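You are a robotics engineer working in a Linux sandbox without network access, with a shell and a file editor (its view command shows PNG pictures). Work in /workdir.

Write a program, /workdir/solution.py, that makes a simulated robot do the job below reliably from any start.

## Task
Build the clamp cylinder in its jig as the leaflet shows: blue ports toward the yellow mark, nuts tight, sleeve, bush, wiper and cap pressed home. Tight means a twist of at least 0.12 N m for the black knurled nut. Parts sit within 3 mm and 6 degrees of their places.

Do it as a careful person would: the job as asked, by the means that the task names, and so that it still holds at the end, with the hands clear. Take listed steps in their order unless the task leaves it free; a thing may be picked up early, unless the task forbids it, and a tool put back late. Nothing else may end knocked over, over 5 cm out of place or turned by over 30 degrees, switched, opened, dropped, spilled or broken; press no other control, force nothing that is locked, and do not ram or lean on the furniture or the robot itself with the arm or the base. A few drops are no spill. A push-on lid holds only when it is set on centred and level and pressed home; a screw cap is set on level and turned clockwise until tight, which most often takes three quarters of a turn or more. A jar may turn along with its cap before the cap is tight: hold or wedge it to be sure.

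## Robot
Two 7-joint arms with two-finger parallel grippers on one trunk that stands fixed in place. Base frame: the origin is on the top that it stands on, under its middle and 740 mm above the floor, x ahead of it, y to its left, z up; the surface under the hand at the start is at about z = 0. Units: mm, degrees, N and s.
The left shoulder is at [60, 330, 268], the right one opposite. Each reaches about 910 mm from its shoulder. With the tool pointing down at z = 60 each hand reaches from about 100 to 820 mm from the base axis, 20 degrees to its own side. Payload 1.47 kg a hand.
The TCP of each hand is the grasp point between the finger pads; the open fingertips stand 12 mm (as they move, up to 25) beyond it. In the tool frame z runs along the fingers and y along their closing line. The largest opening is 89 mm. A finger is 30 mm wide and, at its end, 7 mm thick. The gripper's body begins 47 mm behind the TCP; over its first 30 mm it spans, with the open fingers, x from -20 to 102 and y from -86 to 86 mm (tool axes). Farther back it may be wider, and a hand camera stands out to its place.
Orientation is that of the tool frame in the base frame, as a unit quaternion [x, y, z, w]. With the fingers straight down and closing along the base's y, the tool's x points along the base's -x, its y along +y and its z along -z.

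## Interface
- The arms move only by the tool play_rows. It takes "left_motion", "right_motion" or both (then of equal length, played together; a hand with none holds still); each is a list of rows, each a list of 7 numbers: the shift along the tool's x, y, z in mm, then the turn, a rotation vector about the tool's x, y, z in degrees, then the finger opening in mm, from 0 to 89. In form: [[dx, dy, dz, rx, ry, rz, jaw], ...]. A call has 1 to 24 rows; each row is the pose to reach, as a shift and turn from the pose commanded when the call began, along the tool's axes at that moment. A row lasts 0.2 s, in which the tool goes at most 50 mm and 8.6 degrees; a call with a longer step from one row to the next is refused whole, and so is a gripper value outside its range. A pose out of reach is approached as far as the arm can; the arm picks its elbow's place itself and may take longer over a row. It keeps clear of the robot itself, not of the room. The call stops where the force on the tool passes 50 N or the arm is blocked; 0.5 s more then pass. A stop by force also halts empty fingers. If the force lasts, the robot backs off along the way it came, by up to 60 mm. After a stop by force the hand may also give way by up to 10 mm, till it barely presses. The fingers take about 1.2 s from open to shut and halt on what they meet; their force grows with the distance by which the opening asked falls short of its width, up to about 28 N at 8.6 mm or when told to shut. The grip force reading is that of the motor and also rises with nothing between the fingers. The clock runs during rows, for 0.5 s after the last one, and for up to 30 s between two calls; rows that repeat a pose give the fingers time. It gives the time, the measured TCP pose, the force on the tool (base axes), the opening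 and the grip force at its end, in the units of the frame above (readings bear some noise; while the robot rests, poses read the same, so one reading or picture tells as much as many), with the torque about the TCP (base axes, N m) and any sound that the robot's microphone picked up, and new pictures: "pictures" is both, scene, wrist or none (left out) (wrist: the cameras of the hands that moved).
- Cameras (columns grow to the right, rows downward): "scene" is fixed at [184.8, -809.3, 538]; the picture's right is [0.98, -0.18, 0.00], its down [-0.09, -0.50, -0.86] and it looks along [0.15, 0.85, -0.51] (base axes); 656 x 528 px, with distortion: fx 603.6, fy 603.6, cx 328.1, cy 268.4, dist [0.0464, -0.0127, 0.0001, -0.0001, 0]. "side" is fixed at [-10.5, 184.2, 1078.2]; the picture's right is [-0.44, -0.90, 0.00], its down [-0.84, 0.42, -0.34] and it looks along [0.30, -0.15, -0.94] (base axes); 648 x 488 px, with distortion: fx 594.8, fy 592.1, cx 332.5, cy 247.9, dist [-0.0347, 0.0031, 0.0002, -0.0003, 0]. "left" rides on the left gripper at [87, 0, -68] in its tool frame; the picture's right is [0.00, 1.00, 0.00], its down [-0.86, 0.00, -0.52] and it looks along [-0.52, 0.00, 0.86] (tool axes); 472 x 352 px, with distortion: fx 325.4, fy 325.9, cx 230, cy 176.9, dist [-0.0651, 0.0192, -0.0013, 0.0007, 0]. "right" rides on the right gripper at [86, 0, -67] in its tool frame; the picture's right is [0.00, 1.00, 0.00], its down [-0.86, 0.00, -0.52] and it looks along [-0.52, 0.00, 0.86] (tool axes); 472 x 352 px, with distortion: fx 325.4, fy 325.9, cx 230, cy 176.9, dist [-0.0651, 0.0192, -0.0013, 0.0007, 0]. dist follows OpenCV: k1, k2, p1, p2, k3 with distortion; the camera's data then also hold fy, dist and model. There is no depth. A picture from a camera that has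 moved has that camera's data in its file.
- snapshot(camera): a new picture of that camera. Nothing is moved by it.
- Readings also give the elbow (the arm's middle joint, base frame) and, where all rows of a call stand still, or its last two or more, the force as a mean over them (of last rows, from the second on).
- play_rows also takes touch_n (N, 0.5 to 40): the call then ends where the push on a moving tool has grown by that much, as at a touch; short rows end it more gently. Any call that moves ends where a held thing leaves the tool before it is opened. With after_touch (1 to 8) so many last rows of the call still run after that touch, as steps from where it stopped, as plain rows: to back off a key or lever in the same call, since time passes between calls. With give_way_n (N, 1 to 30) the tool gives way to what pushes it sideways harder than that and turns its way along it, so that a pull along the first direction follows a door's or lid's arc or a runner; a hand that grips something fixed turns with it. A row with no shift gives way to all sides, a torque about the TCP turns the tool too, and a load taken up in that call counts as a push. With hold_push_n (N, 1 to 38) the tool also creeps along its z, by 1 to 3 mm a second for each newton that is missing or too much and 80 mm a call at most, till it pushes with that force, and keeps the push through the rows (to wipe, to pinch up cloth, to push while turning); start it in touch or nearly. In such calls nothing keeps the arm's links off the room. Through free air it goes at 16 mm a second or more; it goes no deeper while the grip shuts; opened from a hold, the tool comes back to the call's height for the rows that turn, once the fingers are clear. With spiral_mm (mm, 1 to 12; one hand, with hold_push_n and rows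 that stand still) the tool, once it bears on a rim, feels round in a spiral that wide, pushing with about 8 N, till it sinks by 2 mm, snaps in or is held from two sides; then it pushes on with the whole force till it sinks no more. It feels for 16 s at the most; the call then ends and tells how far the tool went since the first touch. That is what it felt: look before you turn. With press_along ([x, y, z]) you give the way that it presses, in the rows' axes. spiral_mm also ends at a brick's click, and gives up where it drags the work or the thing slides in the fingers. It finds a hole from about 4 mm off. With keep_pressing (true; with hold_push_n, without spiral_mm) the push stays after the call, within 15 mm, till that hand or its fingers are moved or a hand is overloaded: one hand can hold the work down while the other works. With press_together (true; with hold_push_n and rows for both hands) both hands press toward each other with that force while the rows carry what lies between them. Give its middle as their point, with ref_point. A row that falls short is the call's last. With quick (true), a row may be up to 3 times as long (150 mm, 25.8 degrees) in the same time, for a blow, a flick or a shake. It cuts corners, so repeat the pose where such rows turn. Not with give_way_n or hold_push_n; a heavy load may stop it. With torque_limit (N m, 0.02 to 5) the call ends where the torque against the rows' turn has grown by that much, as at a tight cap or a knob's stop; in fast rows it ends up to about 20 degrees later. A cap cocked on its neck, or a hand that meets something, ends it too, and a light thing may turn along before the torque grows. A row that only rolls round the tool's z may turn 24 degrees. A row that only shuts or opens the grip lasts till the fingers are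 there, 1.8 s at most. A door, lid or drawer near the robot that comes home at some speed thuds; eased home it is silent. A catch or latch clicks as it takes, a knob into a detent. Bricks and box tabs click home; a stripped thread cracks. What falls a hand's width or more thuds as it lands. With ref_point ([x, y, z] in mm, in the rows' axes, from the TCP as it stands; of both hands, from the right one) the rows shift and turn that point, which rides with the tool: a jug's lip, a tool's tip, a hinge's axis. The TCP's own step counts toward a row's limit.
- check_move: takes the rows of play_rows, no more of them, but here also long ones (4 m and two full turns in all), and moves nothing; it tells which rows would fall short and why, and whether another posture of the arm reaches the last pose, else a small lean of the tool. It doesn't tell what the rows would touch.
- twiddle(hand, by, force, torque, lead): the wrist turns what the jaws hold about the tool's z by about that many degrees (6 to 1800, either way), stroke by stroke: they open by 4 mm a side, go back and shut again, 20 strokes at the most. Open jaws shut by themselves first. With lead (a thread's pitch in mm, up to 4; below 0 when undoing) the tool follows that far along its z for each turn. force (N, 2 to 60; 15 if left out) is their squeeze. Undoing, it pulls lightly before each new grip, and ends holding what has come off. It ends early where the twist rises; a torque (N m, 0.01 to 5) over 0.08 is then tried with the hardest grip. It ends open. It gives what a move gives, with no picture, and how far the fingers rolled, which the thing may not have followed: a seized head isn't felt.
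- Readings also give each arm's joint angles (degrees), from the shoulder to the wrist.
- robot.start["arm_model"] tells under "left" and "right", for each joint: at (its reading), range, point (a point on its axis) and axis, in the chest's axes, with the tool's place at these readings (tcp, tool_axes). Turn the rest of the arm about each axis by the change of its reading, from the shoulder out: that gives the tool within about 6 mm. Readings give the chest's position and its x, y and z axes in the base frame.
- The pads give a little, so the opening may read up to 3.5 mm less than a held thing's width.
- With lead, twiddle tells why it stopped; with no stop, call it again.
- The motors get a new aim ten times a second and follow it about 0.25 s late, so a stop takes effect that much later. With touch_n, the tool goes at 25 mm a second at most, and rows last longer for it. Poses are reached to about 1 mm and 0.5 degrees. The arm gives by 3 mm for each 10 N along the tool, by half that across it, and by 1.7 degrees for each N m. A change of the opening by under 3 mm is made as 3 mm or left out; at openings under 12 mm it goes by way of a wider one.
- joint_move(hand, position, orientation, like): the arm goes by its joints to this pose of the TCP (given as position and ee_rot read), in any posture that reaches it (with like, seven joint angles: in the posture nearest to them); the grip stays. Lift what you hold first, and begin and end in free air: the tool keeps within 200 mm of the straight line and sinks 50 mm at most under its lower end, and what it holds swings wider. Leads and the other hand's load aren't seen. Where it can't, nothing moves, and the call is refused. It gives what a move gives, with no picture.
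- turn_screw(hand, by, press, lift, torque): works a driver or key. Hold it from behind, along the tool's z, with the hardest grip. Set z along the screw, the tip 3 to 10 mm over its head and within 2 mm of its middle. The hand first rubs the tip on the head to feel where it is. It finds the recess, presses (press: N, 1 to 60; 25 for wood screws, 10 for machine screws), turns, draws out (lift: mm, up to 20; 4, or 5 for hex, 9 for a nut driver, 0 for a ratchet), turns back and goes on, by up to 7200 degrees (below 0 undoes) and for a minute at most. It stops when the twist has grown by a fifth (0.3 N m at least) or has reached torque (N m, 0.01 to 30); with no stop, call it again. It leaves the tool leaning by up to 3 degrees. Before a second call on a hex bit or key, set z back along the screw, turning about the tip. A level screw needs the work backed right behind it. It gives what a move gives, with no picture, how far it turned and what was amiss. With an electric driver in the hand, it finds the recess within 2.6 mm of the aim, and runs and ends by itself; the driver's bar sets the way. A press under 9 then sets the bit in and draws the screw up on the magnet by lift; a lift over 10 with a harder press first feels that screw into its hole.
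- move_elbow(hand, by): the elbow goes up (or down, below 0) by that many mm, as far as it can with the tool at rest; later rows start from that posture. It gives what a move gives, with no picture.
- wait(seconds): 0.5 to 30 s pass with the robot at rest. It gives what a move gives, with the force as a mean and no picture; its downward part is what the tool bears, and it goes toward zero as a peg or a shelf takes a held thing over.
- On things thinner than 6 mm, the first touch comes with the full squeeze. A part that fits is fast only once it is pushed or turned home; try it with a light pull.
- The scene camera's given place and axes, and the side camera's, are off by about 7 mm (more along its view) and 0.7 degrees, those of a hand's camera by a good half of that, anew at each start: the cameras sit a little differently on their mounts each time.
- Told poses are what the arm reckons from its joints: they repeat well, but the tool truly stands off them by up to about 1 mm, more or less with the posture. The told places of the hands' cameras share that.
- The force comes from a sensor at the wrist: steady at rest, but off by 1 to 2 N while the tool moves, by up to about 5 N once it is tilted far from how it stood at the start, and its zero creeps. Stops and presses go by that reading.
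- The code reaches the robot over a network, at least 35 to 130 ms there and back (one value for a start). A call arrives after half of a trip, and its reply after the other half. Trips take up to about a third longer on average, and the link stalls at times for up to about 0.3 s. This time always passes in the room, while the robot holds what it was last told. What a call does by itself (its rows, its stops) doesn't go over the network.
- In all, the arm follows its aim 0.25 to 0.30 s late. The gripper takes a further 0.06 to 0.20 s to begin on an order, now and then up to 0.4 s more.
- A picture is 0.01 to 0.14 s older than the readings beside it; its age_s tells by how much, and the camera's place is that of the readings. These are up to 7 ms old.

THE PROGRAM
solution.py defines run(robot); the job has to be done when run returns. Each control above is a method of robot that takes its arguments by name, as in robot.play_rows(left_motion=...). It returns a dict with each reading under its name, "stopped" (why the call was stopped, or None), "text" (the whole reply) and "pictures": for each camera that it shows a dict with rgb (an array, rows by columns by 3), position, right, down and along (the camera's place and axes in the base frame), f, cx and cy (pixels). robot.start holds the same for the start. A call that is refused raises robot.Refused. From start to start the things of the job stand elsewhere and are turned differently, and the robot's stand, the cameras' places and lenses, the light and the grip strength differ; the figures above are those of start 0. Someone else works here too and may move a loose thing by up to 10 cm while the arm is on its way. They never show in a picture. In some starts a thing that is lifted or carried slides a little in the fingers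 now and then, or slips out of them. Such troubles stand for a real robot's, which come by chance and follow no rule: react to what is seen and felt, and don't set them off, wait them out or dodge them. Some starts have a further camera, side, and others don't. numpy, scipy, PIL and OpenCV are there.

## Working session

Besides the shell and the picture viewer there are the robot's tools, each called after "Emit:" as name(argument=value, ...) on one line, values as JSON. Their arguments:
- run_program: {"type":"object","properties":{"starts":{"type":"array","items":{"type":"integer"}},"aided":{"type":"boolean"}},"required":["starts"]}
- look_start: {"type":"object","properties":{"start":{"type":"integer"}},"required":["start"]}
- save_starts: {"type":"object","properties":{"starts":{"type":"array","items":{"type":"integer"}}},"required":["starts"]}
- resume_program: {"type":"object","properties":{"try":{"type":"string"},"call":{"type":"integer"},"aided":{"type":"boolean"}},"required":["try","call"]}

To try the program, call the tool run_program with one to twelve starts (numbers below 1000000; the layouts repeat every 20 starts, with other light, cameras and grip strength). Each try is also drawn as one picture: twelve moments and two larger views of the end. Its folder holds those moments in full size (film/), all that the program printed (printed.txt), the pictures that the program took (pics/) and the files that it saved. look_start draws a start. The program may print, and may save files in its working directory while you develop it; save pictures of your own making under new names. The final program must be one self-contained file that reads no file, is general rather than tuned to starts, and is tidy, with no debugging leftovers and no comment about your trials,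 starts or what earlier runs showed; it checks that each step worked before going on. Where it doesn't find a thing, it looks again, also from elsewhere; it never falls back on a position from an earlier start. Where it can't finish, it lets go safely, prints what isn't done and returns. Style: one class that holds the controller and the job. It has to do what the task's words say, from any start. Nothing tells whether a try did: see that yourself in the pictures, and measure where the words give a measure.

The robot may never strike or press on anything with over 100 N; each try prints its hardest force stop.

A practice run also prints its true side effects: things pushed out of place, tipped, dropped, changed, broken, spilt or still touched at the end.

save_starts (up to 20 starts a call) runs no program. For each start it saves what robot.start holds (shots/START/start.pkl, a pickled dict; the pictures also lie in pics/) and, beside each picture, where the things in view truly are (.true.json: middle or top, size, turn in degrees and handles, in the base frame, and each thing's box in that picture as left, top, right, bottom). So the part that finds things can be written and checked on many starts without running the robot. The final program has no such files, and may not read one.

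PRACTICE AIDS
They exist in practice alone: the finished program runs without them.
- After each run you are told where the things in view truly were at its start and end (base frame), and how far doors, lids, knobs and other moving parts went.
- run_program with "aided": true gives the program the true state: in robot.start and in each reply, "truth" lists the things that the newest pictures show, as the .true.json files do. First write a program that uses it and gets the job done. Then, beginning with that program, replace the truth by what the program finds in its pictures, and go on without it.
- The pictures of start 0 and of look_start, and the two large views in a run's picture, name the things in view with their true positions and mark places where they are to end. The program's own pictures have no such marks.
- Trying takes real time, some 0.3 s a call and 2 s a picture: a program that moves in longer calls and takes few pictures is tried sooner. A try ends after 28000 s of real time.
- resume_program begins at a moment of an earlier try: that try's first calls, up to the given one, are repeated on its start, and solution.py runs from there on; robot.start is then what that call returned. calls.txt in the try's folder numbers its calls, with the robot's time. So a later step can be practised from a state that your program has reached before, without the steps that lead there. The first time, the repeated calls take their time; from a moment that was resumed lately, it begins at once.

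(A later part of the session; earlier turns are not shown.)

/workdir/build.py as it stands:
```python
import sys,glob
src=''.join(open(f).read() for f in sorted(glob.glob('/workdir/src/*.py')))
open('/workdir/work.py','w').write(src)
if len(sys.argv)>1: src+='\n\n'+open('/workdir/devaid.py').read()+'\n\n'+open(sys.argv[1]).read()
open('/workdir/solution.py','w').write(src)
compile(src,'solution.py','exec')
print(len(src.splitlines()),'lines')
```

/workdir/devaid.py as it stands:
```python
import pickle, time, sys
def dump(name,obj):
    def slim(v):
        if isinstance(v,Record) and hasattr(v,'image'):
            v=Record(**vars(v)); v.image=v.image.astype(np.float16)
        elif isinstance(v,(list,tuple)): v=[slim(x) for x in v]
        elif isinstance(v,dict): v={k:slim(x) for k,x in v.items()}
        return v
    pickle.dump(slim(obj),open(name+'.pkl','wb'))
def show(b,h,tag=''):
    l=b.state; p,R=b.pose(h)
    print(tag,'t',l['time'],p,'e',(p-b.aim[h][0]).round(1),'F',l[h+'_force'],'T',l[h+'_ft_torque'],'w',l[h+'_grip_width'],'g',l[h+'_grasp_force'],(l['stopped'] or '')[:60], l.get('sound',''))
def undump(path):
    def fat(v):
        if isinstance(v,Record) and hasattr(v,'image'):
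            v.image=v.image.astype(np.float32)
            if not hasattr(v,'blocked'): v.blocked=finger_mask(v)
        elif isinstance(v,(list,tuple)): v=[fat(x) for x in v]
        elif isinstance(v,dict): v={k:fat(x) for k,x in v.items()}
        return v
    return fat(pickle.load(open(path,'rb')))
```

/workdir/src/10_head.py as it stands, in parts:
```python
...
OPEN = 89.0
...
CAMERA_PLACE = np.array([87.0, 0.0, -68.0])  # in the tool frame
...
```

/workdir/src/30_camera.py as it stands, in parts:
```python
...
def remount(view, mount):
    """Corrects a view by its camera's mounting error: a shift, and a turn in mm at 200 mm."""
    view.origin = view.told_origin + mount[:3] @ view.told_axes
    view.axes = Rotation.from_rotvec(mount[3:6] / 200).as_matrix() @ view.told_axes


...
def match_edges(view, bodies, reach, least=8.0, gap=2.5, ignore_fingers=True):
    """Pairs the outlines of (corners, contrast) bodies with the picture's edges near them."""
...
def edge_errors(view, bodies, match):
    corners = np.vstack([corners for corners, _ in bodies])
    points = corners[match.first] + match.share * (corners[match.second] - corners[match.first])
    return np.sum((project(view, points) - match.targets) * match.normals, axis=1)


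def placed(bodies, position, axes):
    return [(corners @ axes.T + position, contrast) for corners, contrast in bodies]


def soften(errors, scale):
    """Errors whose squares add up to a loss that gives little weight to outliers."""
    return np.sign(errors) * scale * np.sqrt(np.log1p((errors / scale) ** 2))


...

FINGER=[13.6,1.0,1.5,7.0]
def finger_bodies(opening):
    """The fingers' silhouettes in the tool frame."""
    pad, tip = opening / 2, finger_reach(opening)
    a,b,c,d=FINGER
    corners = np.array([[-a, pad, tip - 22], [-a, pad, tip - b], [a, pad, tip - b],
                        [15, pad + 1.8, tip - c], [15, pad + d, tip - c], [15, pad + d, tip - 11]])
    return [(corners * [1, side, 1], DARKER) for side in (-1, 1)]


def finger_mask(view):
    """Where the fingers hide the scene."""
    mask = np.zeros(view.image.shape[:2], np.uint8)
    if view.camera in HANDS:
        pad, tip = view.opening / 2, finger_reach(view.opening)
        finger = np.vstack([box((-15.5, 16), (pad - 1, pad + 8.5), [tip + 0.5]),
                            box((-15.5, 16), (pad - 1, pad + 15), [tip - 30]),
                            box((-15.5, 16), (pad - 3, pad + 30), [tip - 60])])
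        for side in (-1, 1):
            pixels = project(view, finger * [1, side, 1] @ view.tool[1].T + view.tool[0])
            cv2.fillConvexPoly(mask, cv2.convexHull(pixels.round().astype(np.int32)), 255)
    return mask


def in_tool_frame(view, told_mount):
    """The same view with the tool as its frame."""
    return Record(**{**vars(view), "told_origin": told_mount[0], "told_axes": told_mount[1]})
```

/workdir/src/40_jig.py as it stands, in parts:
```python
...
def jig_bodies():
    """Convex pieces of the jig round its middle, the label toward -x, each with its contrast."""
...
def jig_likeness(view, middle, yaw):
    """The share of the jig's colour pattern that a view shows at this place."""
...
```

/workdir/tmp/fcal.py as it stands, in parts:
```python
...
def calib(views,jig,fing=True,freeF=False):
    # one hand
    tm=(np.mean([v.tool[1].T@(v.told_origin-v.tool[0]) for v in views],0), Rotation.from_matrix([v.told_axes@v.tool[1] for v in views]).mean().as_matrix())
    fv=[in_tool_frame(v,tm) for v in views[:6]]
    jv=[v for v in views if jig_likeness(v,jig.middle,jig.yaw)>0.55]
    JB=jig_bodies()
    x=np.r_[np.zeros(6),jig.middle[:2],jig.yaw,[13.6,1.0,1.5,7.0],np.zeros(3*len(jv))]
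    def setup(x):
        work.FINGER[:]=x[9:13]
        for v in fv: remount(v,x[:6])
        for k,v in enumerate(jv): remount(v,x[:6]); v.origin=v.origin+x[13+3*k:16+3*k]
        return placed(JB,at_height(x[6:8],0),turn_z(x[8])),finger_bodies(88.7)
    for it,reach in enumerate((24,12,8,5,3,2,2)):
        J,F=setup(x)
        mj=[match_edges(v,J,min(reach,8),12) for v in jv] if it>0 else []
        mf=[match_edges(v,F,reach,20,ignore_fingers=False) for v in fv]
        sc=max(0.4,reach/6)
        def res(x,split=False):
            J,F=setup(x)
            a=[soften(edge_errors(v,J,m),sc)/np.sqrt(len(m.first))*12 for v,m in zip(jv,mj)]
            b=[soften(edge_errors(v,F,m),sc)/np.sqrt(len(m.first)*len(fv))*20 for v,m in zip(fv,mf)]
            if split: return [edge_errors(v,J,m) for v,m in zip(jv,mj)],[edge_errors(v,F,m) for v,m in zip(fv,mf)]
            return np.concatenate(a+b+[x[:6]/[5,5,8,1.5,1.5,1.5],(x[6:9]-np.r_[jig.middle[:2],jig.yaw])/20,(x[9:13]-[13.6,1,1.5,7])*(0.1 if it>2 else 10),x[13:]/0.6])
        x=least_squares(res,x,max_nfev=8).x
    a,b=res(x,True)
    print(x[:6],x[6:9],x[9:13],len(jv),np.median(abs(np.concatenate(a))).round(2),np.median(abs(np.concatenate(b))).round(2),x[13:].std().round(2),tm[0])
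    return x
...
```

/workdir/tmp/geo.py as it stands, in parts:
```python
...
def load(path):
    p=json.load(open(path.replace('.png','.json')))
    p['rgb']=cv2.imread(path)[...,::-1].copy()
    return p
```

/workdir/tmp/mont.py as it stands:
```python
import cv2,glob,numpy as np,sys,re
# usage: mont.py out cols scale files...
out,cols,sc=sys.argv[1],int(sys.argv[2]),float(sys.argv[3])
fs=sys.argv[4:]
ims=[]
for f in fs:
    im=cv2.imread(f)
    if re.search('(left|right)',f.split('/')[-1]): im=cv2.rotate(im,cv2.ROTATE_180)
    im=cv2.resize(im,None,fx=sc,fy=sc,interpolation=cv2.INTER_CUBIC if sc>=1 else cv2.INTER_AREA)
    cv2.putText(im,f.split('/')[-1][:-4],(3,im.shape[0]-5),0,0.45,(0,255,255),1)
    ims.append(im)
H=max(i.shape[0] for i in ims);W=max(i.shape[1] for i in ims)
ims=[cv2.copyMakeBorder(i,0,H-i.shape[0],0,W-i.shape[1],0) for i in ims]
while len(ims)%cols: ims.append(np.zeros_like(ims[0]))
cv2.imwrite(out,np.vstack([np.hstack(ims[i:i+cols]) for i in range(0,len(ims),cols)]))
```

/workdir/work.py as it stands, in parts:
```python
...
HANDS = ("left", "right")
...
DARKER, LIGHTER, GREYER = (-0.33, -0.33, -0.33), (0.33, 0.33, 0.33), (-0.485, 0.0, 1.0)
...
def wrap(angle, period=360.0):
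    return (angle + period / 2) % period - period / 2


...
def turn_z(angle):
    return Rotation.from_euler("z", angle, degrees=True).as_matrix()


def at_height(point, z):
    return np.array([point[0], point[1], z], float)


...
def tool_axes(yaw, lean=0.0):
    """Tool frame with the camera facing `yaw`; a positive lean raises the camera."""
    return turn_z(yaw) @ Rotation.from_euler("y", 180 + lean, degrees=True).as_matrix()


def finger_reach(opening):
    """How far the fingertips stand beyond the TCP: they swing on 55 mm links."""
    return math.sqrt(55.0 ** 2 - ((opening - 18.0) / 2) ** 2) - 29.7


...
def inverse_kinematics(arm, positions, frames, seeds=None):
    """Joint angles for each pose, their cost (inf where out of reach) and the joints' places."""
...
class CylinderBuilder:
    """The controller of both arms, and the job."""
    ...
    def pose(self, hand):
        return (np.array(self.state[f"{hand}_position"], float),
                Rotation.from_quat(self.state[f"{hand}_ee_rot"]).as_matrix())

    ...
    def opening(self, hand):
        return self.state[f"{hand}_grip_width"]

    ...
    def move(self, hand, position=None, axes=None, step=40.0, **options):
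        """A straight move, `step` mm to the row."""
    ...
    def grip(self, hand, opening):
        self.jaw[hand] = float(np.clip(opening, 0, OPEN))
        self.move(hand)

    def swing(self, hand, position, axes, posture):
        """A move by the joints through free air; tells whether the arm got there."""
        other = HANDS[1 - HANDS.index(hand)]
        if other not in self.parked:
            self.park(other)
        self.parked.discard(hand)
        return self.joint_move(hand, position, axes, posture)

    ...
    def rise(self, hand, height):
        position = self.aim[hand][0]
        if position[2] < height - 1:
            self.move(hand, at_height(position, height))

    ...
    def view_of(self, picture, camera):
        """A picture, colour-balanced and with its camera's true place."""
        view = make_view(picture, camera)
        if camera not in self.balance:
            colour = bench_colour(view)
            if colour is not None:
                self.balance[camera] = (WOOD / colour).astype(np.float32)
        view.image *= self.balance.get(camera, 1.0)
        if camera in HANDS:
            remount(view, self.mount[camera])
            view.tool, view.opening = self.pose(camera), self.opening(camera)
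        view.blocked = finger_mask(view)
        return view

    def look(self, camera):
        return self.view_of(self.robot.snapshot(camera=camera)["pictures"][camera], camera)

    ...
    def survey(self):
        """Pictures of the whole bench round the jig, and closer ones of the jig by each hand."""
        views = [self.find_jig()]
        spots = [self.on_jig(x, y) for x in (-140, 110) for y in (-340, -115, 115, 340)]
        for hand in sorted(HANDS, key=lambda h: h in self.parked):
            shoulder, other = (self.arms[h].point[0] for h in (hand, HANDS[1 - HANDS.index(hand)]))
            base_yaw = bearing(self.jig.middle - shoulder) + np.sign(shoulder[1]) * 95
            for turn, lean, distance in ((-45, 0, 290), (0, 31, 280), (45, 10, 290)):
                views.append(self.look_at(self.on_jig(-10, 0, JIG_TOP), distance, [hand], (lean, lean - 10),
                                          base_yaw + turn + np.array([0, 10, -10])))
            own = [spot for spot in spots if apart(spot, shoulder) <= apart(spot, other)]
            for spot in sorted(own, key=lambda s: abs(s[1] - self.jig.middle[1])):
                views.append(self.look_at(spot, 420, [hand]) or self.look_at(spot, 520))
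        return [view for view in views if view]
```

View /workdir/tmp/m0.png

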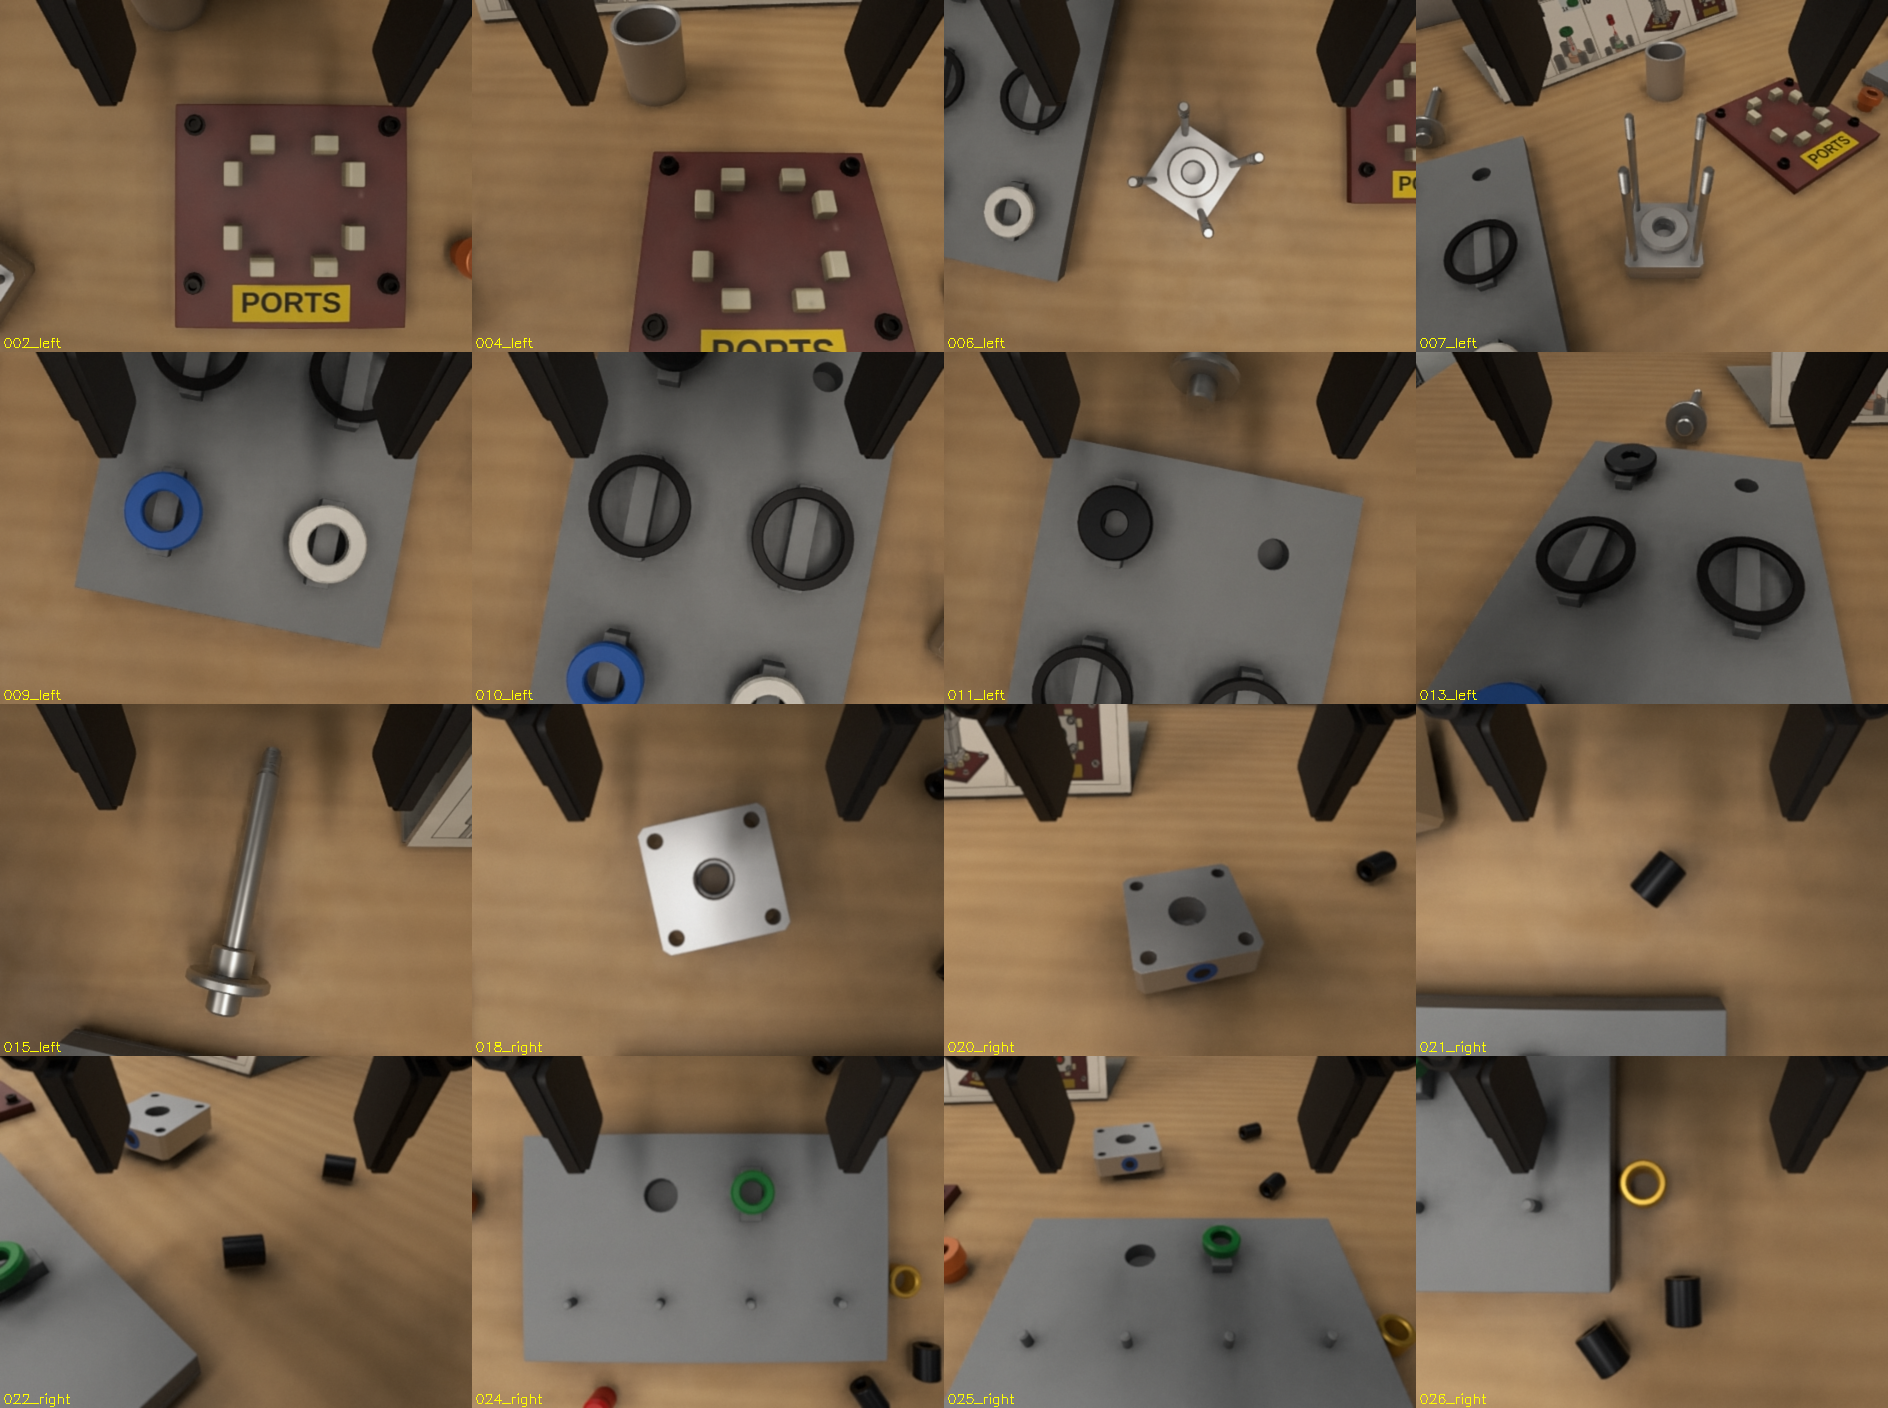

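```bash
cd /workdir && python3 - <<'E'
import json
t=json.load(open('shots/10/pics/'+sorted(f for f in __import__('os').listdir('shots/10/pics') if f.endswith('side.true.json'))[0]))
for x in t['things'][:4]: print(x)
print(t.keys())
E
head -30 runs/008_start0/calls.txt; ls runs/008_start0; sed -i 's/^X=\[\]$/X=[]/' tmp/fcal.py
python3 - <<'E'
import re
s=open('/workdir/tmp/fcal.py').read()
s=s.replace("    # one hand\n","    for v in views: v.told_origin=v.tool[0]+v.tool[1]@CAMERA_PLACE\n")
open('/workdir/tmp/fcal.py','w').write(s)
E
python3 build.py; time python3 tmp/fcal.py
```

```text
{'name': 'end cover', 'centre': [452.0, 128.0, 59.0], 'size': [58.0, 58.0, 117.0], 'yaw': 139.0, 'tilt': 0, 'foot_top_z': [0.0, 117.0], 'box': [228, 196, 277, 261]}
{'name': 'piston rod', 'centre': [331.0, 156.0, 64.0], 'size': [39.0, 39.0, 127.0], 'yaw': -71.0, 'tilt': 0, 'foot_top_z': [0.0, 127.0], 'box': [214, 277, 239, 311]}
{'name': 'black gasket', 'centre': [462.0, 361.0, 28.0], 'size': [52.0, 52.0, 4.0], 'yaw': -88.0, 'tilt': 0, 'foot_top_z': [26.0, 30.0], 'box': [114, 201, 143, 229]}
{'name': 'black gasket', 'centre': [465.0, 277.0, 28.0], 'size': [52.0, 52.0, 4.0], 'yaw': -88.0, 'tilt': 0, 'foot_top_z': [26.0, 30.0], 'box': [173, 206, 189, 232]}
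dict_keys(['time_s', 'things'])
1 3.3 s joint_move
2 4.8 s joint_move
3 4.8 s snapshot
4 7.0 s joint_move
5 7.1 s snapshot
6 9.3 s joint_move
7 9.3 s snapshot
8 10.7 s joint_move
9 10.8 s snapshot
10 12.3 s joint_move
11 12.4 s snapshot
12 14.1 s joint_move
13 14.2 s snapshot
14 15.8 s joint_move
15 15.9 s snapshot
16 18.4 s joint_move
17 18.4 s snapshot
18 19.9 s joint_move
19 22.7 s joint_move
20 22.8 s snapshot
21 24.3 s joint_move
22 24.4 s snapshot
23 26.4 s joint_move
24 26.5 s snapshot
25 28.2 s joint_move
26 28.3 s snapshot
27 29.9 s joint_move
28 29.9 s snapshot
29 32.3 s joint_move
30 32.4 s snapshot
calls.txt
film
film.png
pics
printed.txt
solution.py
survey.pkl
556 lines
/workdir/runs/008_start0/survey.pkl
[ 3.8  -2.15 -2.7   1.23 -1.38  0.65] [350.35  49.81  -0.05] [13.47  3.22  2.38  8.16] 5 0.14 0.08 0.22 [ 87.  -0. -68.]
[ -0.58   0.84 -10.52  -0.22  -1.13   0.01] [349.88  49.98   0.06] [13.37  3.22  2.25  8.03] 6 0.17 0.08 0.18 [ 87.  -0. -68.]
/workdir/runs/008_start18/survey.pkl
[-0.84 -2.9  -3.4   0.83 -1.06 -0.36] [550.3   49.61  90.03] [13.4   3.27  2.48  8.1 ] 5 0.19 0.08 0.15 [ 87.   0. -68.]
[ 2.05  1.73  7.5  -0.56 -1.36  0.74] [550.38  50.25  89.99] [13.41  2.82  1.95  8.32] 6 0.18 0.08 0.26 [ 87.   0. -68.]
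/workdir/runs/008_start3/survey.pkl
[ 3.95  0.27  4.46  0.51 -0.47 -0.26] [250.35 149.56  -0.  ] [13.43  2.73  1.87  8.25] 6 0.2 0.11 0.24 [ 87.  -0. -68.]
[ 0.82  1.49 -0.07  0.08 -0.46  0.52] [250.38 149.53   0.06] [13.55  2.26  1.3   8.32] 4 0.19 0.09 0.15 [ 87.  -0. -68.]
[13.44  2.92  2.04  8.2 ] [0.06 0.36 0.4  0.11]
real	0m9.034s
user	0m17.649s
sys	0m0.084s
```

```bash
cd /workdir && python3 - <<'E'
s=open('src/30_camera.py').read()
a=s.index('FINGER=[13.6'); b=s.index('def finger_mask')
s=s[:a]+'''def finger_bodies(opening):
    """The fingers' silhouettes in the tool frame."""
    pad, tip = opening / 2, finger_reach(opening)
    corners = np.array([[-13.4, pad, tip - 22], [-13.4, pad, tip - 2.9], [13.4, pad, tip - 2.9],
                        [15, pad + 1.8, tip - 2], [15, pad + 8.2, tip - 2], [15, pad + 8.2, tip - 11]])
    return [(corners * [1, side, 1], DARKER) for side in (-1, 1)]


'''+s[b:]
a=s.index('def in_tool_frame')
s=s[:a]+'''def in_tool_frame(view):
    """The same view with the tool as its frame."""
    position, axes = view.tool
    return Record(**{**vars(view), "origin": axes.T @ (view.origin - position), "axes": view.axes @ axes,
                     "told_origin": CAMERA_PLACE, "told_axes": view.told_axes @ axes,
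                     "tool": (np.zeros(3), np.eye(3))})


'''
open('src/30_camera.py','w').write(s)

s=open('src/40_jig.py').read()
s=s.rstrip()+'''


def calibrate(views, jig):
    """A hand camera's mounting error and the jig's place, from the edges of the jig and the fingers."""
    hand_views = [in_tool_frame(view) for view in views[:6]]
    jig_views = [view for view in views if jig_likeness(view, jig.middle, jig.yaw) > 0.55]
    fingers, pieces = finger_bodies(views[0].opening), jig_bodies()
    guess = np.r_[np.zeros(6), jig.middle[:2], jig.yaw, np.zeros(3 * len(jig_views))]
    spread = np.r_[5, 5, 8, 1.5, 1.5, 1.5, 20, 20, 20, np.full(3 * len(jig_views), 0.5)]

    def arrange(x):
        for view in hand_views + jig_views:
            remount(view, x)
        for view, stray in zip(jig_views, x[9:].reshape(-1, 3)):
            view.origin = view.origin + stray
        bodies = placed(pieces, at_height(x[6:8], 0), turn_z(x[8]))
        return [(view, fingers) for view in hand_views] + [(view, bodies) for view in jig_views]

    def errors(x, matches, scale):
        edges = [soften(edge_errors(view, bodies, match), scale) * 12 / math.sqrt(len(match.first) + 20)
                 for (view, bodies), match in zip(arrange(x), matches)]
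        return np.concatenate(edges + [(x - guess) / spread])

    x = guess
    for reach in (24, 12, 8, 5, 3, 2, 2):
        matches = [match_edges(view, bodies, reach, 20, ignore_fingers=False) if bodies is fingers else
                   match_edges(view, bodies, min(reach, 8), 12)
                   for view, bodies in arrange(x) if bodies is fingers or reach < 24]
        x = least_squares(errors, x, args=(matches, max(0.4, reach / 6)), max_nfev=8).x
    for view in views:
        remount(view, x)
    return x[:6], at_height(x[6:8], 0), x[8]


'''
open('src/40_jig.py','w').write(s)

s=open('src/60_class.py').read()
s=s.replace('''            remount(view, self.mount[camera])
            view.tool, view.opening = self.pose(camera), self.opening(camera)
''','''            view.tool, view.opening = self.pose(camera), self.opening(camera)
            view.told_origin = view.tool[0] + view.tool[1] @ CAMERA_PLACE
            remount(view, self.mount[camera])
''')
s=s.replace('''        return [view for view in views if view]
''','''        views = [view for view in views if view]
        found = [calibrate([view for view in views if view.camera == hand], self.jig) for hand in HANDS]
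        self.mount = {hand: mount for hand, (mount, _, _) in zip(HANDS, found)}
        self.jig_by = {hand: middle for hand, (_, middle, _) in zip(HANDS, found)}
        self.jig = Record(middle=(found[0][1] + found[1][1]) / 2, yaw=(found[0][2] + found[1][2]) / 2)
        return views
''')
open('src/60_class.py','w').write(s)
E
python3 build.py; cat > tmp/a.py <<'E'
import sys,glob; sys.path.insert(0,'/workdir')
from work import *
exec(open('/workdir/devaid.py').read())
np.set_printoptions(precision=2,suppress=True,linewidth=200)
for f in sorted(glob.glob('/workdir/runs/*/survey.pkl')):
    D=undump(f); print(f)
    for h in HANDS:
        V=[v for v in D['views'] if v.camera==h]
        for v in V: v.told_origin=v.tool[0]+v.tool[1]@CAMERA_PLACE
        t=time.time(); print(calibrate(V,D['jig']),round(time.time()-t,1))
E
python3 tmp/a.py
```

```text
595 lines
/workdir/runs/008_start0/survey.pkl
(array([ 3.73, -2.42, -2.49,  1.29, -1.45,  0.62]), array([350.26,  49.73,   0.  ]), np.float64(-0.051734128028125326)) 1.2
(array([ -0.63,   0.61, -10.3 ,  -0.21,  -1.14,   0.04]), array([349.76,  50.09,   0.  ]), np.float64(0.07074813294310606)) 1.3
/workdir/runs/008_start18/survey.pkl
(array([-0.84, -3.3 , -3.24,  1.  , -1.08, -0.39]), array([550.25,  49.55,   0.  ]), np.float64(90.02844598876261)) 1.1
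(array([ 2.  ,  1.69,  7.39, -0.43, -1.46,  0.72]), array([550.53,  50.13,   0.  ]), np.float64(89.98814588608586)) 1.3
/workdir/runs/008_start3/survey.pkl
(array([ 3.91,  0.54,  4.14,  0.35, -0.47, -0.2 ]), array([250.37, 149.53,   0.  ]), np.float64(0.018089131049548766)) 1.4
(array([ 0.66,  1.78, -0.71,  0.06, -0.62,  0.71]), array([250.52, 149.53,   0.  ]), np.float64(0.1126468411684413)) 0.9
```

```bash
cd /workdir && cat >> devaid.py <<'E'
np.set_printoptions(precision=1,suppress=True,linewidth=200)
def checkpoint(b,name):
    d={k:v for k,v in vars(b).items() if k not in('robot',) and not callable(v)}
    d['state']={k:v for k,v in d['state'].items() if k!='pictures'}
    dump('cp_'+name,d); print('CP',name,b.state['time'])
def restore(robot,path,cls=None):
    cls=cls or CylinderBuilder
    b=cls.__new__(cls); vars(b).update(undump(path)); b.robot=robot; b.state.update(robot.start); return b
class Aid:
    """truth helper"""
    def __init__(s,b): s.b=b; s.known={}; s.take(b.robot.start.get('truth',[]))
    def take(s,l):
        d={}
        for t in l: d.setdefault(t['name'],[]).append(t)
        s.known.update(d)
    def refresh(s,cam='side'): s.take(s.b.robot.snapshot(camera=cam).get('truth',[]))
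    def __call__(s,word,k=0):
        n=[n for n in s.known if word in n][0]; return s.known[n][k]
    def say(s,*words,cam='side'):
        s.refresh(cam)
        for w in words:
            for n in s.known:
                if w in n:
                    for t in s.known[n]: print('  T',n,t['centre'],'yaw',t['yaw'],'tilt',t['tilt'],t['foot_top_z'])
def best(b,hand,*stations):
    """stations: lists of (pos,axes) of equal length; returns index and postures"""
    cost=0; ang=[]
    for st in stations:
        a,c,_=inverse_kinematics(b.arms[hand],np.array([p for p,_ in st],float),np.array([r for _,r in st])); cost=cost+c; ang.append(a)
    k=int(np.argmin(cost)); return k,[a[k] for a in ang],cost[k]
def goto(b,hand,p,R,like=None):
    a,c,_=inverse_kinematics(b.arms[hand],np.array([p],float),R[None],None if like is None else [like])
    ok=b.swing(hand,np.array(p,float),R,a[0])
    if not ok: print('GOTO FAILED',p,c)
    return ok
E
cat > tmp/e1.py <<'E'
def run(robot):
    b=CylinderBuilder(robot); A=Aid(b)
    b.survey(); print(b.jig,b.jig_by); checkpoint(b,'survey')
    h='left'
    t=A('end cover'); c=np.array(t['centre']); J=b.jig_by[h]
    port=t['yaw']-90; turn=wrap(b.jig.yaw+180-port)
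    ys=[t['yaw']+45+90*k for k in range(4)]
    k,(a0,a1),cost=best(b,h,[(at_height(c,100),tool_axes(y)) for y in ys],[(at_height(J,110),tool_axes(y+turn)) for y in ys])
    y=ys[k]; print(y,turn,cost)
    goto(b,h,at_height(c,190),tool_axes(y),a0); b.look(h)
    b.move(h,at_height(c,140)); b.move(h,at_height(c,100),step=10,touch_n=8); show(b,h,'down'); b.look(h)
    b.grip(h,0); show(b,h,'shut'); b.move(h,at_height(c,190),step=20); show(b,h,'up'); b.look(h); A.say('end cover')
    goto(b,h,at_height(J,170),tool_axes(y+turn),a1); show(b,h,'over'); b.look(h); A.say('end cover')
    b.move(h,at_height(J,127),step=15); b.look(h); show(b,h,'near'); A.say('end cover')
    b.move(h,at_height(J,104),step=2,touch_n=6); show(b,h,'touch'); b.look(h); A.say('end cover')
    b.grip(h,OPEN); b.rise(h,200); b.look(h); A.say('end cover'); checkpoint(b,'cover')
E
python3 build.py tmp/e1.py
```

```text
671 lines
```

Emit:
run_program(starts=[10], aided=true)

```text
start 10: the program ran to its end; ended at 57 s after 54 calls; force stops 0; side effects: none; picture: runs/009_start10/film.png
truly, at the start (base frame, mm): end cover middle [452.0, 128.0, 59.0], turned 139.0 degrees; piston rod middle [331.0, 156.0, 64.0], turned -71.0 degrees; black gasket middle [462.0, 361.0, 28.0], turned -88.0 degrees; black gasket middle [465.0, 277.0, 28.0], turned -88.0 degrees; blue piston seal middle [372.0, 358.0, 29.0], turned -88.0 degrees; white guide ring middle [375.0, 274.0, 29.0], turned -88.0 degrees; dark piston plate middle [552.0, 364.0, 29.0], turned -88.0 degrees; cylinder barrel middle [275.0, 46.0, 28.0], turned -5.0 degrees; rod cover middle [542.0, -100.0, 14.0], turned 158.0 degrees; brass cushion sleeve middle [536.0, 8.0, 7.0], turned -136.0 degrees; bronze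 rod bush middle [301.0, -88.0, 12.0], turned -131.0 degrees; green wiper ring middle [491.0, -300.0, 30.0], turned -96.0 degrees; red thread cap middle [227.0, -317.0, 9.0], turned -56.0 degrees; black knurled nut middle [228.0, -24.0, 8.0], turned -36.0 degrees; black knurled nut middle [447.0, -150.0, 8.0], turned 141.0 degrees; black knurled nut middle [405.0, -247.0, 26.0], turned 114.0 degrees
truly, at the end (base frame, mm): end cover middle [400.0, 0.0, 69.0], turned -90.0 degrees; piston rod middle [331.0, 156.0, 64.0], turned -71.0 degrees; black gasket middle [462.0, 361.0, 28.0], turned -88.0 degrees; black gasket middle [465.0, 277.0, 28.0], turned -88.0 degrees; blue piston seal middle [372.0, 358.0, 29.0], turned -88.0 degrees; white guide ring middle [375.0, 274.0, 29.0], turned -88.0 degrees; dark piston plate middle [552.0, 364.0, 29.0], turned -88.0 degrees; cylinder barrel middle [275.0, 46.0, 28.0], turned -5.0 degrees; rod cover middle [542.0, -100.0, 14.0], turned 158.0 degrees; brass cushion sleeve middle [536.0, 8.0, 7.0], turned -136.0 degrees; bronze rod bush middle [301.0, -88.0, 12.0], turned -131.0 degrees; green wiper ring middle [491.0, -300.0, 30.0], turned -96.0 degrees; red thread cap middle [227.0, -317.0, 9.0], turned -56.0 degrees; black knurled nut middle [228.0, -24.0, 8.0], turned -36.0 degrees; black knurled nut middle [447.0, -150.0, 8.0], turned 141.0 degrees; black knurled nut middle [405.0, -247.0, 26.0], turned 114.0 degrees
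namespace(middle=array([399.8,  -0.1,   0. ]), yaw=np.float64(0.01749423649042687)) {'left': array([400.4,  -0. ,   0. ]), 'right': array([399.3,  -0.1,   0. ])}
CP survey 33.9
454.0 131.0174942364904 0.14029625269806864
down t 42.6 [452.4 128.2 100.6] e [0.4 0.2 0.6] F [-0.2, -0.4, 0.1] T [0.06, -0.03, 0.0] w 88.8 g 0.1  
shut t 44.6 [452.4 128.2 100.6] e [0.4 0.2 0.6] F [-0.2, -0.4, 0.2] T [0.07, -0.03, 0.0] w 67.7 g 27.8  
up t 46.1 [451.9 127.8 190.1] e [-0.1 -0.2  0.1] F [-0.2, 0.1, -3.6] T [-0.02, -0.04, 0.0] w 67.7 g 27.1  
  T end cover [452.0, 128.0, 148.0] yaw 139.0 tilt 0 [90.0, 207.0]
over t 49.9 [400.7  -0.4 170.3] e [ 0.3 -0.4  0.3] F [0.1, 0.0, -3.1] T [0.01, 0.01, -0.01] w 67.7 g 27.6  
  T end cover [400.0, -1.0, 128.0] yaw -90.0 tilt 0 [69.0, 187.0]
near t 51.1 [400.5   0.1 127.2] e [0.1 0.1 0.2] F [0.0, -0.1, -3.2] T [0.01, -0.01, 0.01] w 67.7 g 27.4  
  T end cover [400.0, 0.0, 85.0] yaw -90.0 tilt 0 [26.0, 144.0]
touch t 54.1 [400.6   0.  110.9] e [0. 0. 0.] F [-0.2, 0.0, -2.8] T [0.03, -0.02, 0.0] w 67.7 g 27.3 stopped in row 11 (left hand): the force on the tool changed 
  T end cover [400.0, 0.0, 69.0] yaw -90.0 tilt 0 [10.0, 127.0]
  T end cover [400.0, 0.0, 69.0] yaw -90.0 tilt 0 [10.0, 127.0]
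CP cover 56.9
```

```bash
cd /workdir && tail -22 runs/009_start10/calls.txt | tr '\n' ';'; python3 tmp/mont.py tmp/m0.png 4 1.0 $(ls runs/009_start10/pics/*_left.png | tail -7)
```

```text
33 38.7 s joint_move;34 38.8 s snapshot;35 39.7 s play_rows;36 42.6 s play_rows;37 42.7 s snapshot;38 44.6 s play_rows;39 46.1 s play_rows;40 46.2 s snapshot;41 46.2 s snapshot;42 49.9 s joint_move;43 49.9 s snapshot;44 50.0 s snapshot;45 51.1 s play_rows;46 51.2 s snapshot;47 51.2 s snapshot;48 54.1 s play_rows;49 54.1 s snapshot;50 54.2 s snapshot;51 55.7 s play_rows;52 56.9 s play_rows;53 56.9 s snapshot;54 57.0 s snapshot;
```

View /workdir/tmp/m0.png

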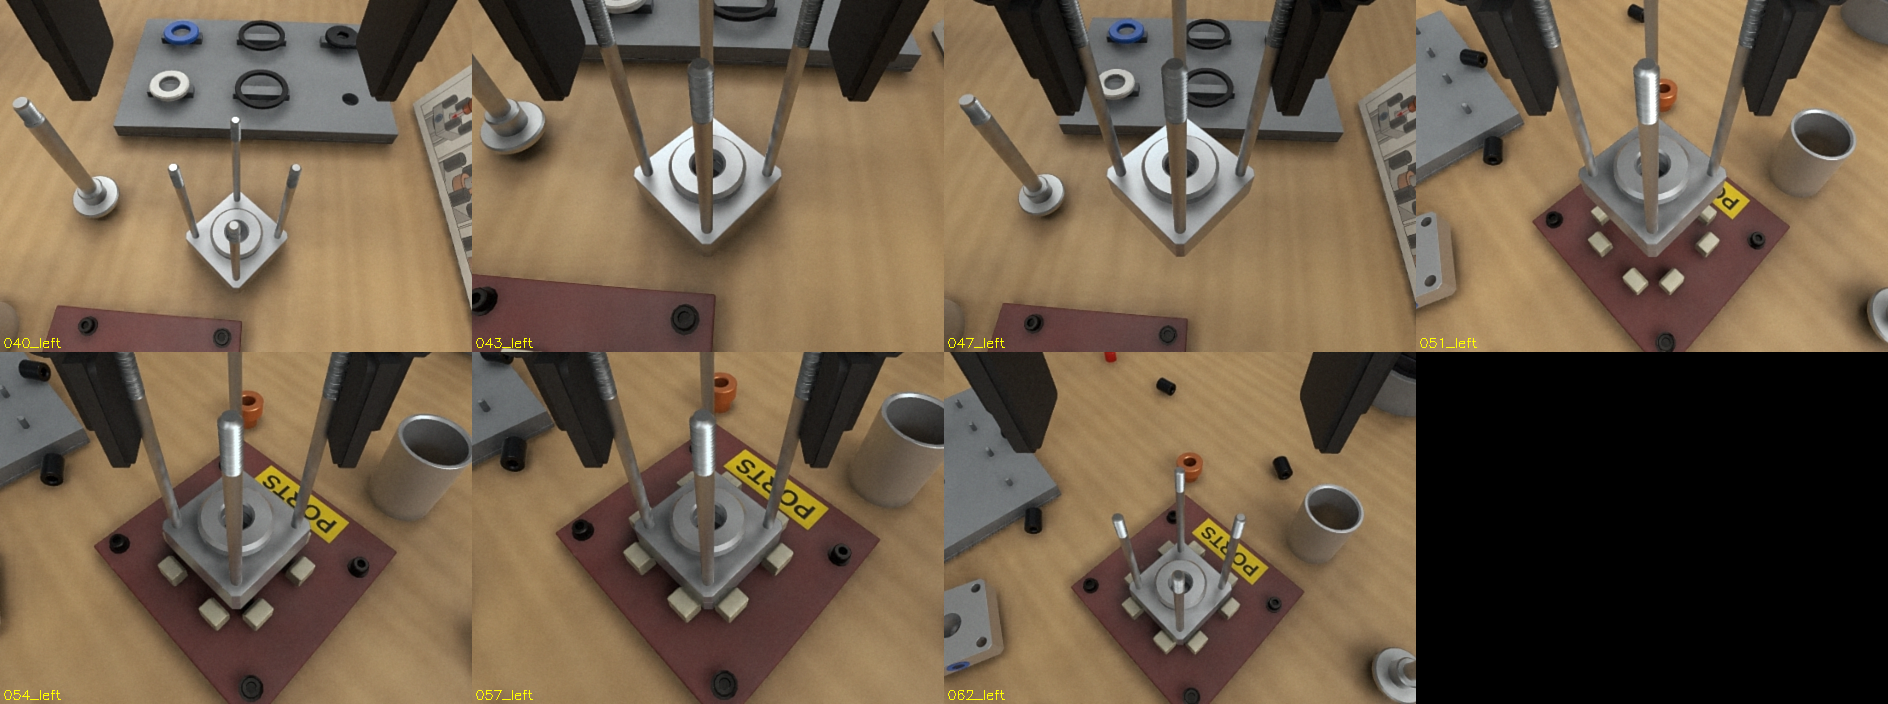

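```bash
cd /workdir && cat > tmp/e2.py <<'E'
def carry(b,A,h,word,k,zgrip,width,shut,pick_yaws,place_yaws,zhigh,zlow,opening=None,touch=5):
    t=A(word,k); c=np.array(t['centre']); J=b.jig_by[h]
    k0,(a0,),_=best(b,h,[(at_height(c,60),tool_axes(y)) for y in pick_yaws(t)])
    k1,(a1,),_=best(b,h,[(at_height(J,150),tool_axes(y)) for y in place_yaws])
    R0,R1=tool_axes(pick_yaws(t)[k0]),tool_axes(place_yaws[k1])
    b.jaw[h]=min(OPEN,width+16)
    goto(b,h,at_height(c,190),R0,a0)
    b.move(h,at_height(c,zgrip+15)); b.move(h,at_height(c,zgrip),step=5,touch_n=6); show(b,h,word+' down'); b.look(h)
    b.grip(h,shut); show(b,h,'shut'); b.rise(h,zhigh+20); show(b,h,'up'); b.look(h)
    goto(b,h,at_height(J,zhigh+20),R1,a1); b.move(h,at_height(J,zhigh)); b.look(h); A.say(word)
    b.move(h,at_height(J,zlow),step=4,touch_n=touch); show(b,h,'low'); b.look(h); A.say(word)
    b.grip(h,opening or width+6); show(b,h,'open'); b.look(h); b.rise(h,200); b.look(h); A.say(word)
def run(robot):
    b=restore(robot,'/workdir/runs/009_start10/cp_cover.pkl'); A=Aid(b); A.refresh(); A.refresh('scene')
    sq=[0,90,180,270]
    g=int(np.argmin([t['centre'][1] for t in A.known['black gasket']]))
    carry(b,A,'left','gasket',g,46,52,49,lambda t:[t['yaw']+90,t['yaw']-90],sq,152,85)
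    checkpoint(b,'gasket')
    carry(b,A,'left','piston rod',0,110,12,0,lambda t:list(range(0,360,30)),sq,250,125,opening=24)
    checkpoint(b,'rod')
E
python3 build.py tmp/e2.py
```

```text
675 lines
```

Emit:
resume_program(try="009_start10", call=54, aided=true)

```text
start 10: the program ran to its end; ended at 95 s after 41 calls; force stops 0; side effects: none; picture: runs/010_start10/film.png
truly, at the start (base frame, mm): end cover middle [452.0, 128.0, 59.0], turned 139.0 degrees; piston rod middle [331.0, 156.0, 64.0], turned -71.0 degrees; black gasket middle [462.0, 361.0, 28.0], turned -88.0 degrees; black gasket middle [465.0, 277.0, 28.0], turned -88.0 degrees; blue piston seal middle [372.0, 358.0, 29.0], turned -88.0 degrees; white guide ring middle [375.0, 274.0, 29.0], turned -88.0 degrees; dark piston plate middle [552.0, 364.0, 29.0], turned -88.0 degrees; cylinder barrel middle [275.0, 46.0, 28.0], turned -5.0 degrees; rod cover middle [542.0, -100.0, 14.0], turned 158.0 degrees; brass cushion sleeve middle [536.0, 8.0, 7.0], turned -136.0 degrees; bronze rod bush middle [301.0, -88.0, 12.0], turned -131.0 degrees; green wiper ring middle [491.0, -300.0, 30.0], turned -96.0 degrees; red thread cap middle [227.0, -317.0, 9.0], turned -56.0 degrees; black knurled nut middle [228.0, -24.0, 8.0], turned -36.0 degrees; black knurled nut middle [447.0, -150.0, 8.0], turned 141.0 degrees; black knurled nut middle [405.0, -247.0, 26.0], turned 114.0 degrees
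truly, at the end (base frame, mm): end cover middle [400.0, 0.0, 69.0], turned -90.0 degrees; piston rod middle [400.0, -1.0, 91.0], turned -40.0 degrees; black gasket middle [462.0, 361.0, 28.0], turned -88.0 degrees; black gasket middle [464.0, 276.0, 28.0], turned -88.0 degrees; blue piston seal middle [372.0, 358.0, 29.0], turned -88.0 degrees; white guide ring middle [375.0, 274.0, 29.0], turned -88.0 degrees; dark piston plate middle [552.0, 364.0, 29.0], turned -88.0 degrees; cylinder barrel middle [275.0, 46.0, 28.0], turned -5.0 degrees; rod cover middle [542.0, -100.0, 14.0], turned 158.0 degrees; brass cushion sleeve middle [536.0, 8.0, 7.0], turned -136.0 degrees; bronze rod bush middle [301.0, -88.0, 12.0], turned -131.0 degrees; green wiper ring middle [491.0, -300.0, 30.0], turned -96.0 degrees; red thread cap middle [227.0, -317.0, 9.0], turned -56.0 degrees; black knurled nut middle [228.0, -24.0, 8.0], turned -36.0 degrees; black knurled nut middle [447.0, -150.0, 8.0], turned 141.0 degrees; black knurled nut middle [405.0, -247.0, 26.0], turned 114.0 degrees
gasket down t 62.0 [465.  276.2  46.3] e [ 0.  -0.8  0.3] F [0.2, -0.1, -0.1] T [0.02, 0.02, 0.0] w 67.9 g 0.0  
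shut t 63.1 [464.6 277.1  46.1] e [-0.4  0.1  0.1] F [-0.3, -0.4, 0.0] T [0.06, -0.05, -0.01] w 49.7 g 0.8  
up t 64.5 [464.5 277.1 172.1] e [-0.5  0.1  0.1] F [0.1, 0.0, 0.0] T [0.01, 0.01, 0.01] w 48.7 g 0.2  
  T black gasket [462.0, 361.0, 28.0] yaw -88.0 tilt 0 [26.0, 30.0]
  T black gasket [464.0, 276.0, 28.0] yaw -88.0 tilt 0 [26.0, 30.0]
low t 72.3 [400.5  -0.2  85. ] e [ 0.1 -0.2  0. ] F [0.2, 0.5, -0.1] T [-0.07, 0.02, 0.0] w 48.7 g 0.1  
  T black gasket [462.0, 361.0, 28.0] yaw -88.0 tilt 0 [26.0, 30.0]
  T black gasket [464.0, 276.0, 28.0] yaw -88.0 tilt 0 [26.0, 30.0]
open t 73.6 [400.5  -0.2  85.1] e [ 0.1 -0.2  0.1] F [0.1, 0.4, -0.1] T [-0.06, 0.01, 0.0] w 58.1 g 0.0  
  T black gasket [462.0, 361.0, 28.0] yaw -88.0 tilt 0 [26.0, 30.0]
  T black gasket [464.0, 276.0, 28.0] yaw -88.0 tilt 0 [26.0, 30.0]
CP gasket 74.8
piston rod down t 78.7 [330.4 155.7 110.3] e [-0.6 -0.3  0.3] F [0.1, -0.1, 0.0] T [0.02, 0.01, 0.01] w 28.1 g 0.1  
shut t 80.0 [330.8 155.8 110.4] e [-0.2 -0.2  0.4] F [0.8, 0.0, 0.0] T [0.02, 0.01, 0.0] w 12.0 g 27.7  
up t 81.6 [330.8 155.6 270.2] e [-0.2 -0.4  0.2] F [-0.2, 0.0, -2.2] T [-0.01, -0.04, -0.01] w 12.0 g 28.1  
  T piston rod [400.0, 0.0, 203.0] yaw -41.0 tilt 0 [140.0, 267.0]
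low t 92.9 [400.6  -0.5 137.7] e [0. 0. 0.] F [-0.3, -0.2, -1.8] T [0.03, -0.05, -0.01] w 12.0 g 28.0 stopped in row 7 (left hand): the force on the tool changed  
  T piston rod [400.0, -1.0, 91.0] yaw -40.0 tilt 0 [27.0, 154.0]
open t 94.2 [400.5   0.2 137.7] e [-0.1  0.7  0. ] F [-0.2, 0.0, 0.0] T [-0.01, -0.05, 0.0] w 24.0 g 0.1  
  T piston rod [400.0, -1.0, 91.0] yaw -40.0 tilt 0 [27.0, 154.0]
CP rod 95.2
```

```bash
cd /workdir && head -3 runs/010_start10/calls.txt;  tail -2 runs/010_start10/calls.txt ; python3 tmp/mont.py tmp/m0.png 4 1.0 $(ls runs/010_start10/pics/*_left.png | tail -12)
```

```text
1 2.6 s joint_move
2 4.2 s joint_move
3 4.3 s snapshot
94 95.2 s snapshot
95 95.3 s snapshot
```

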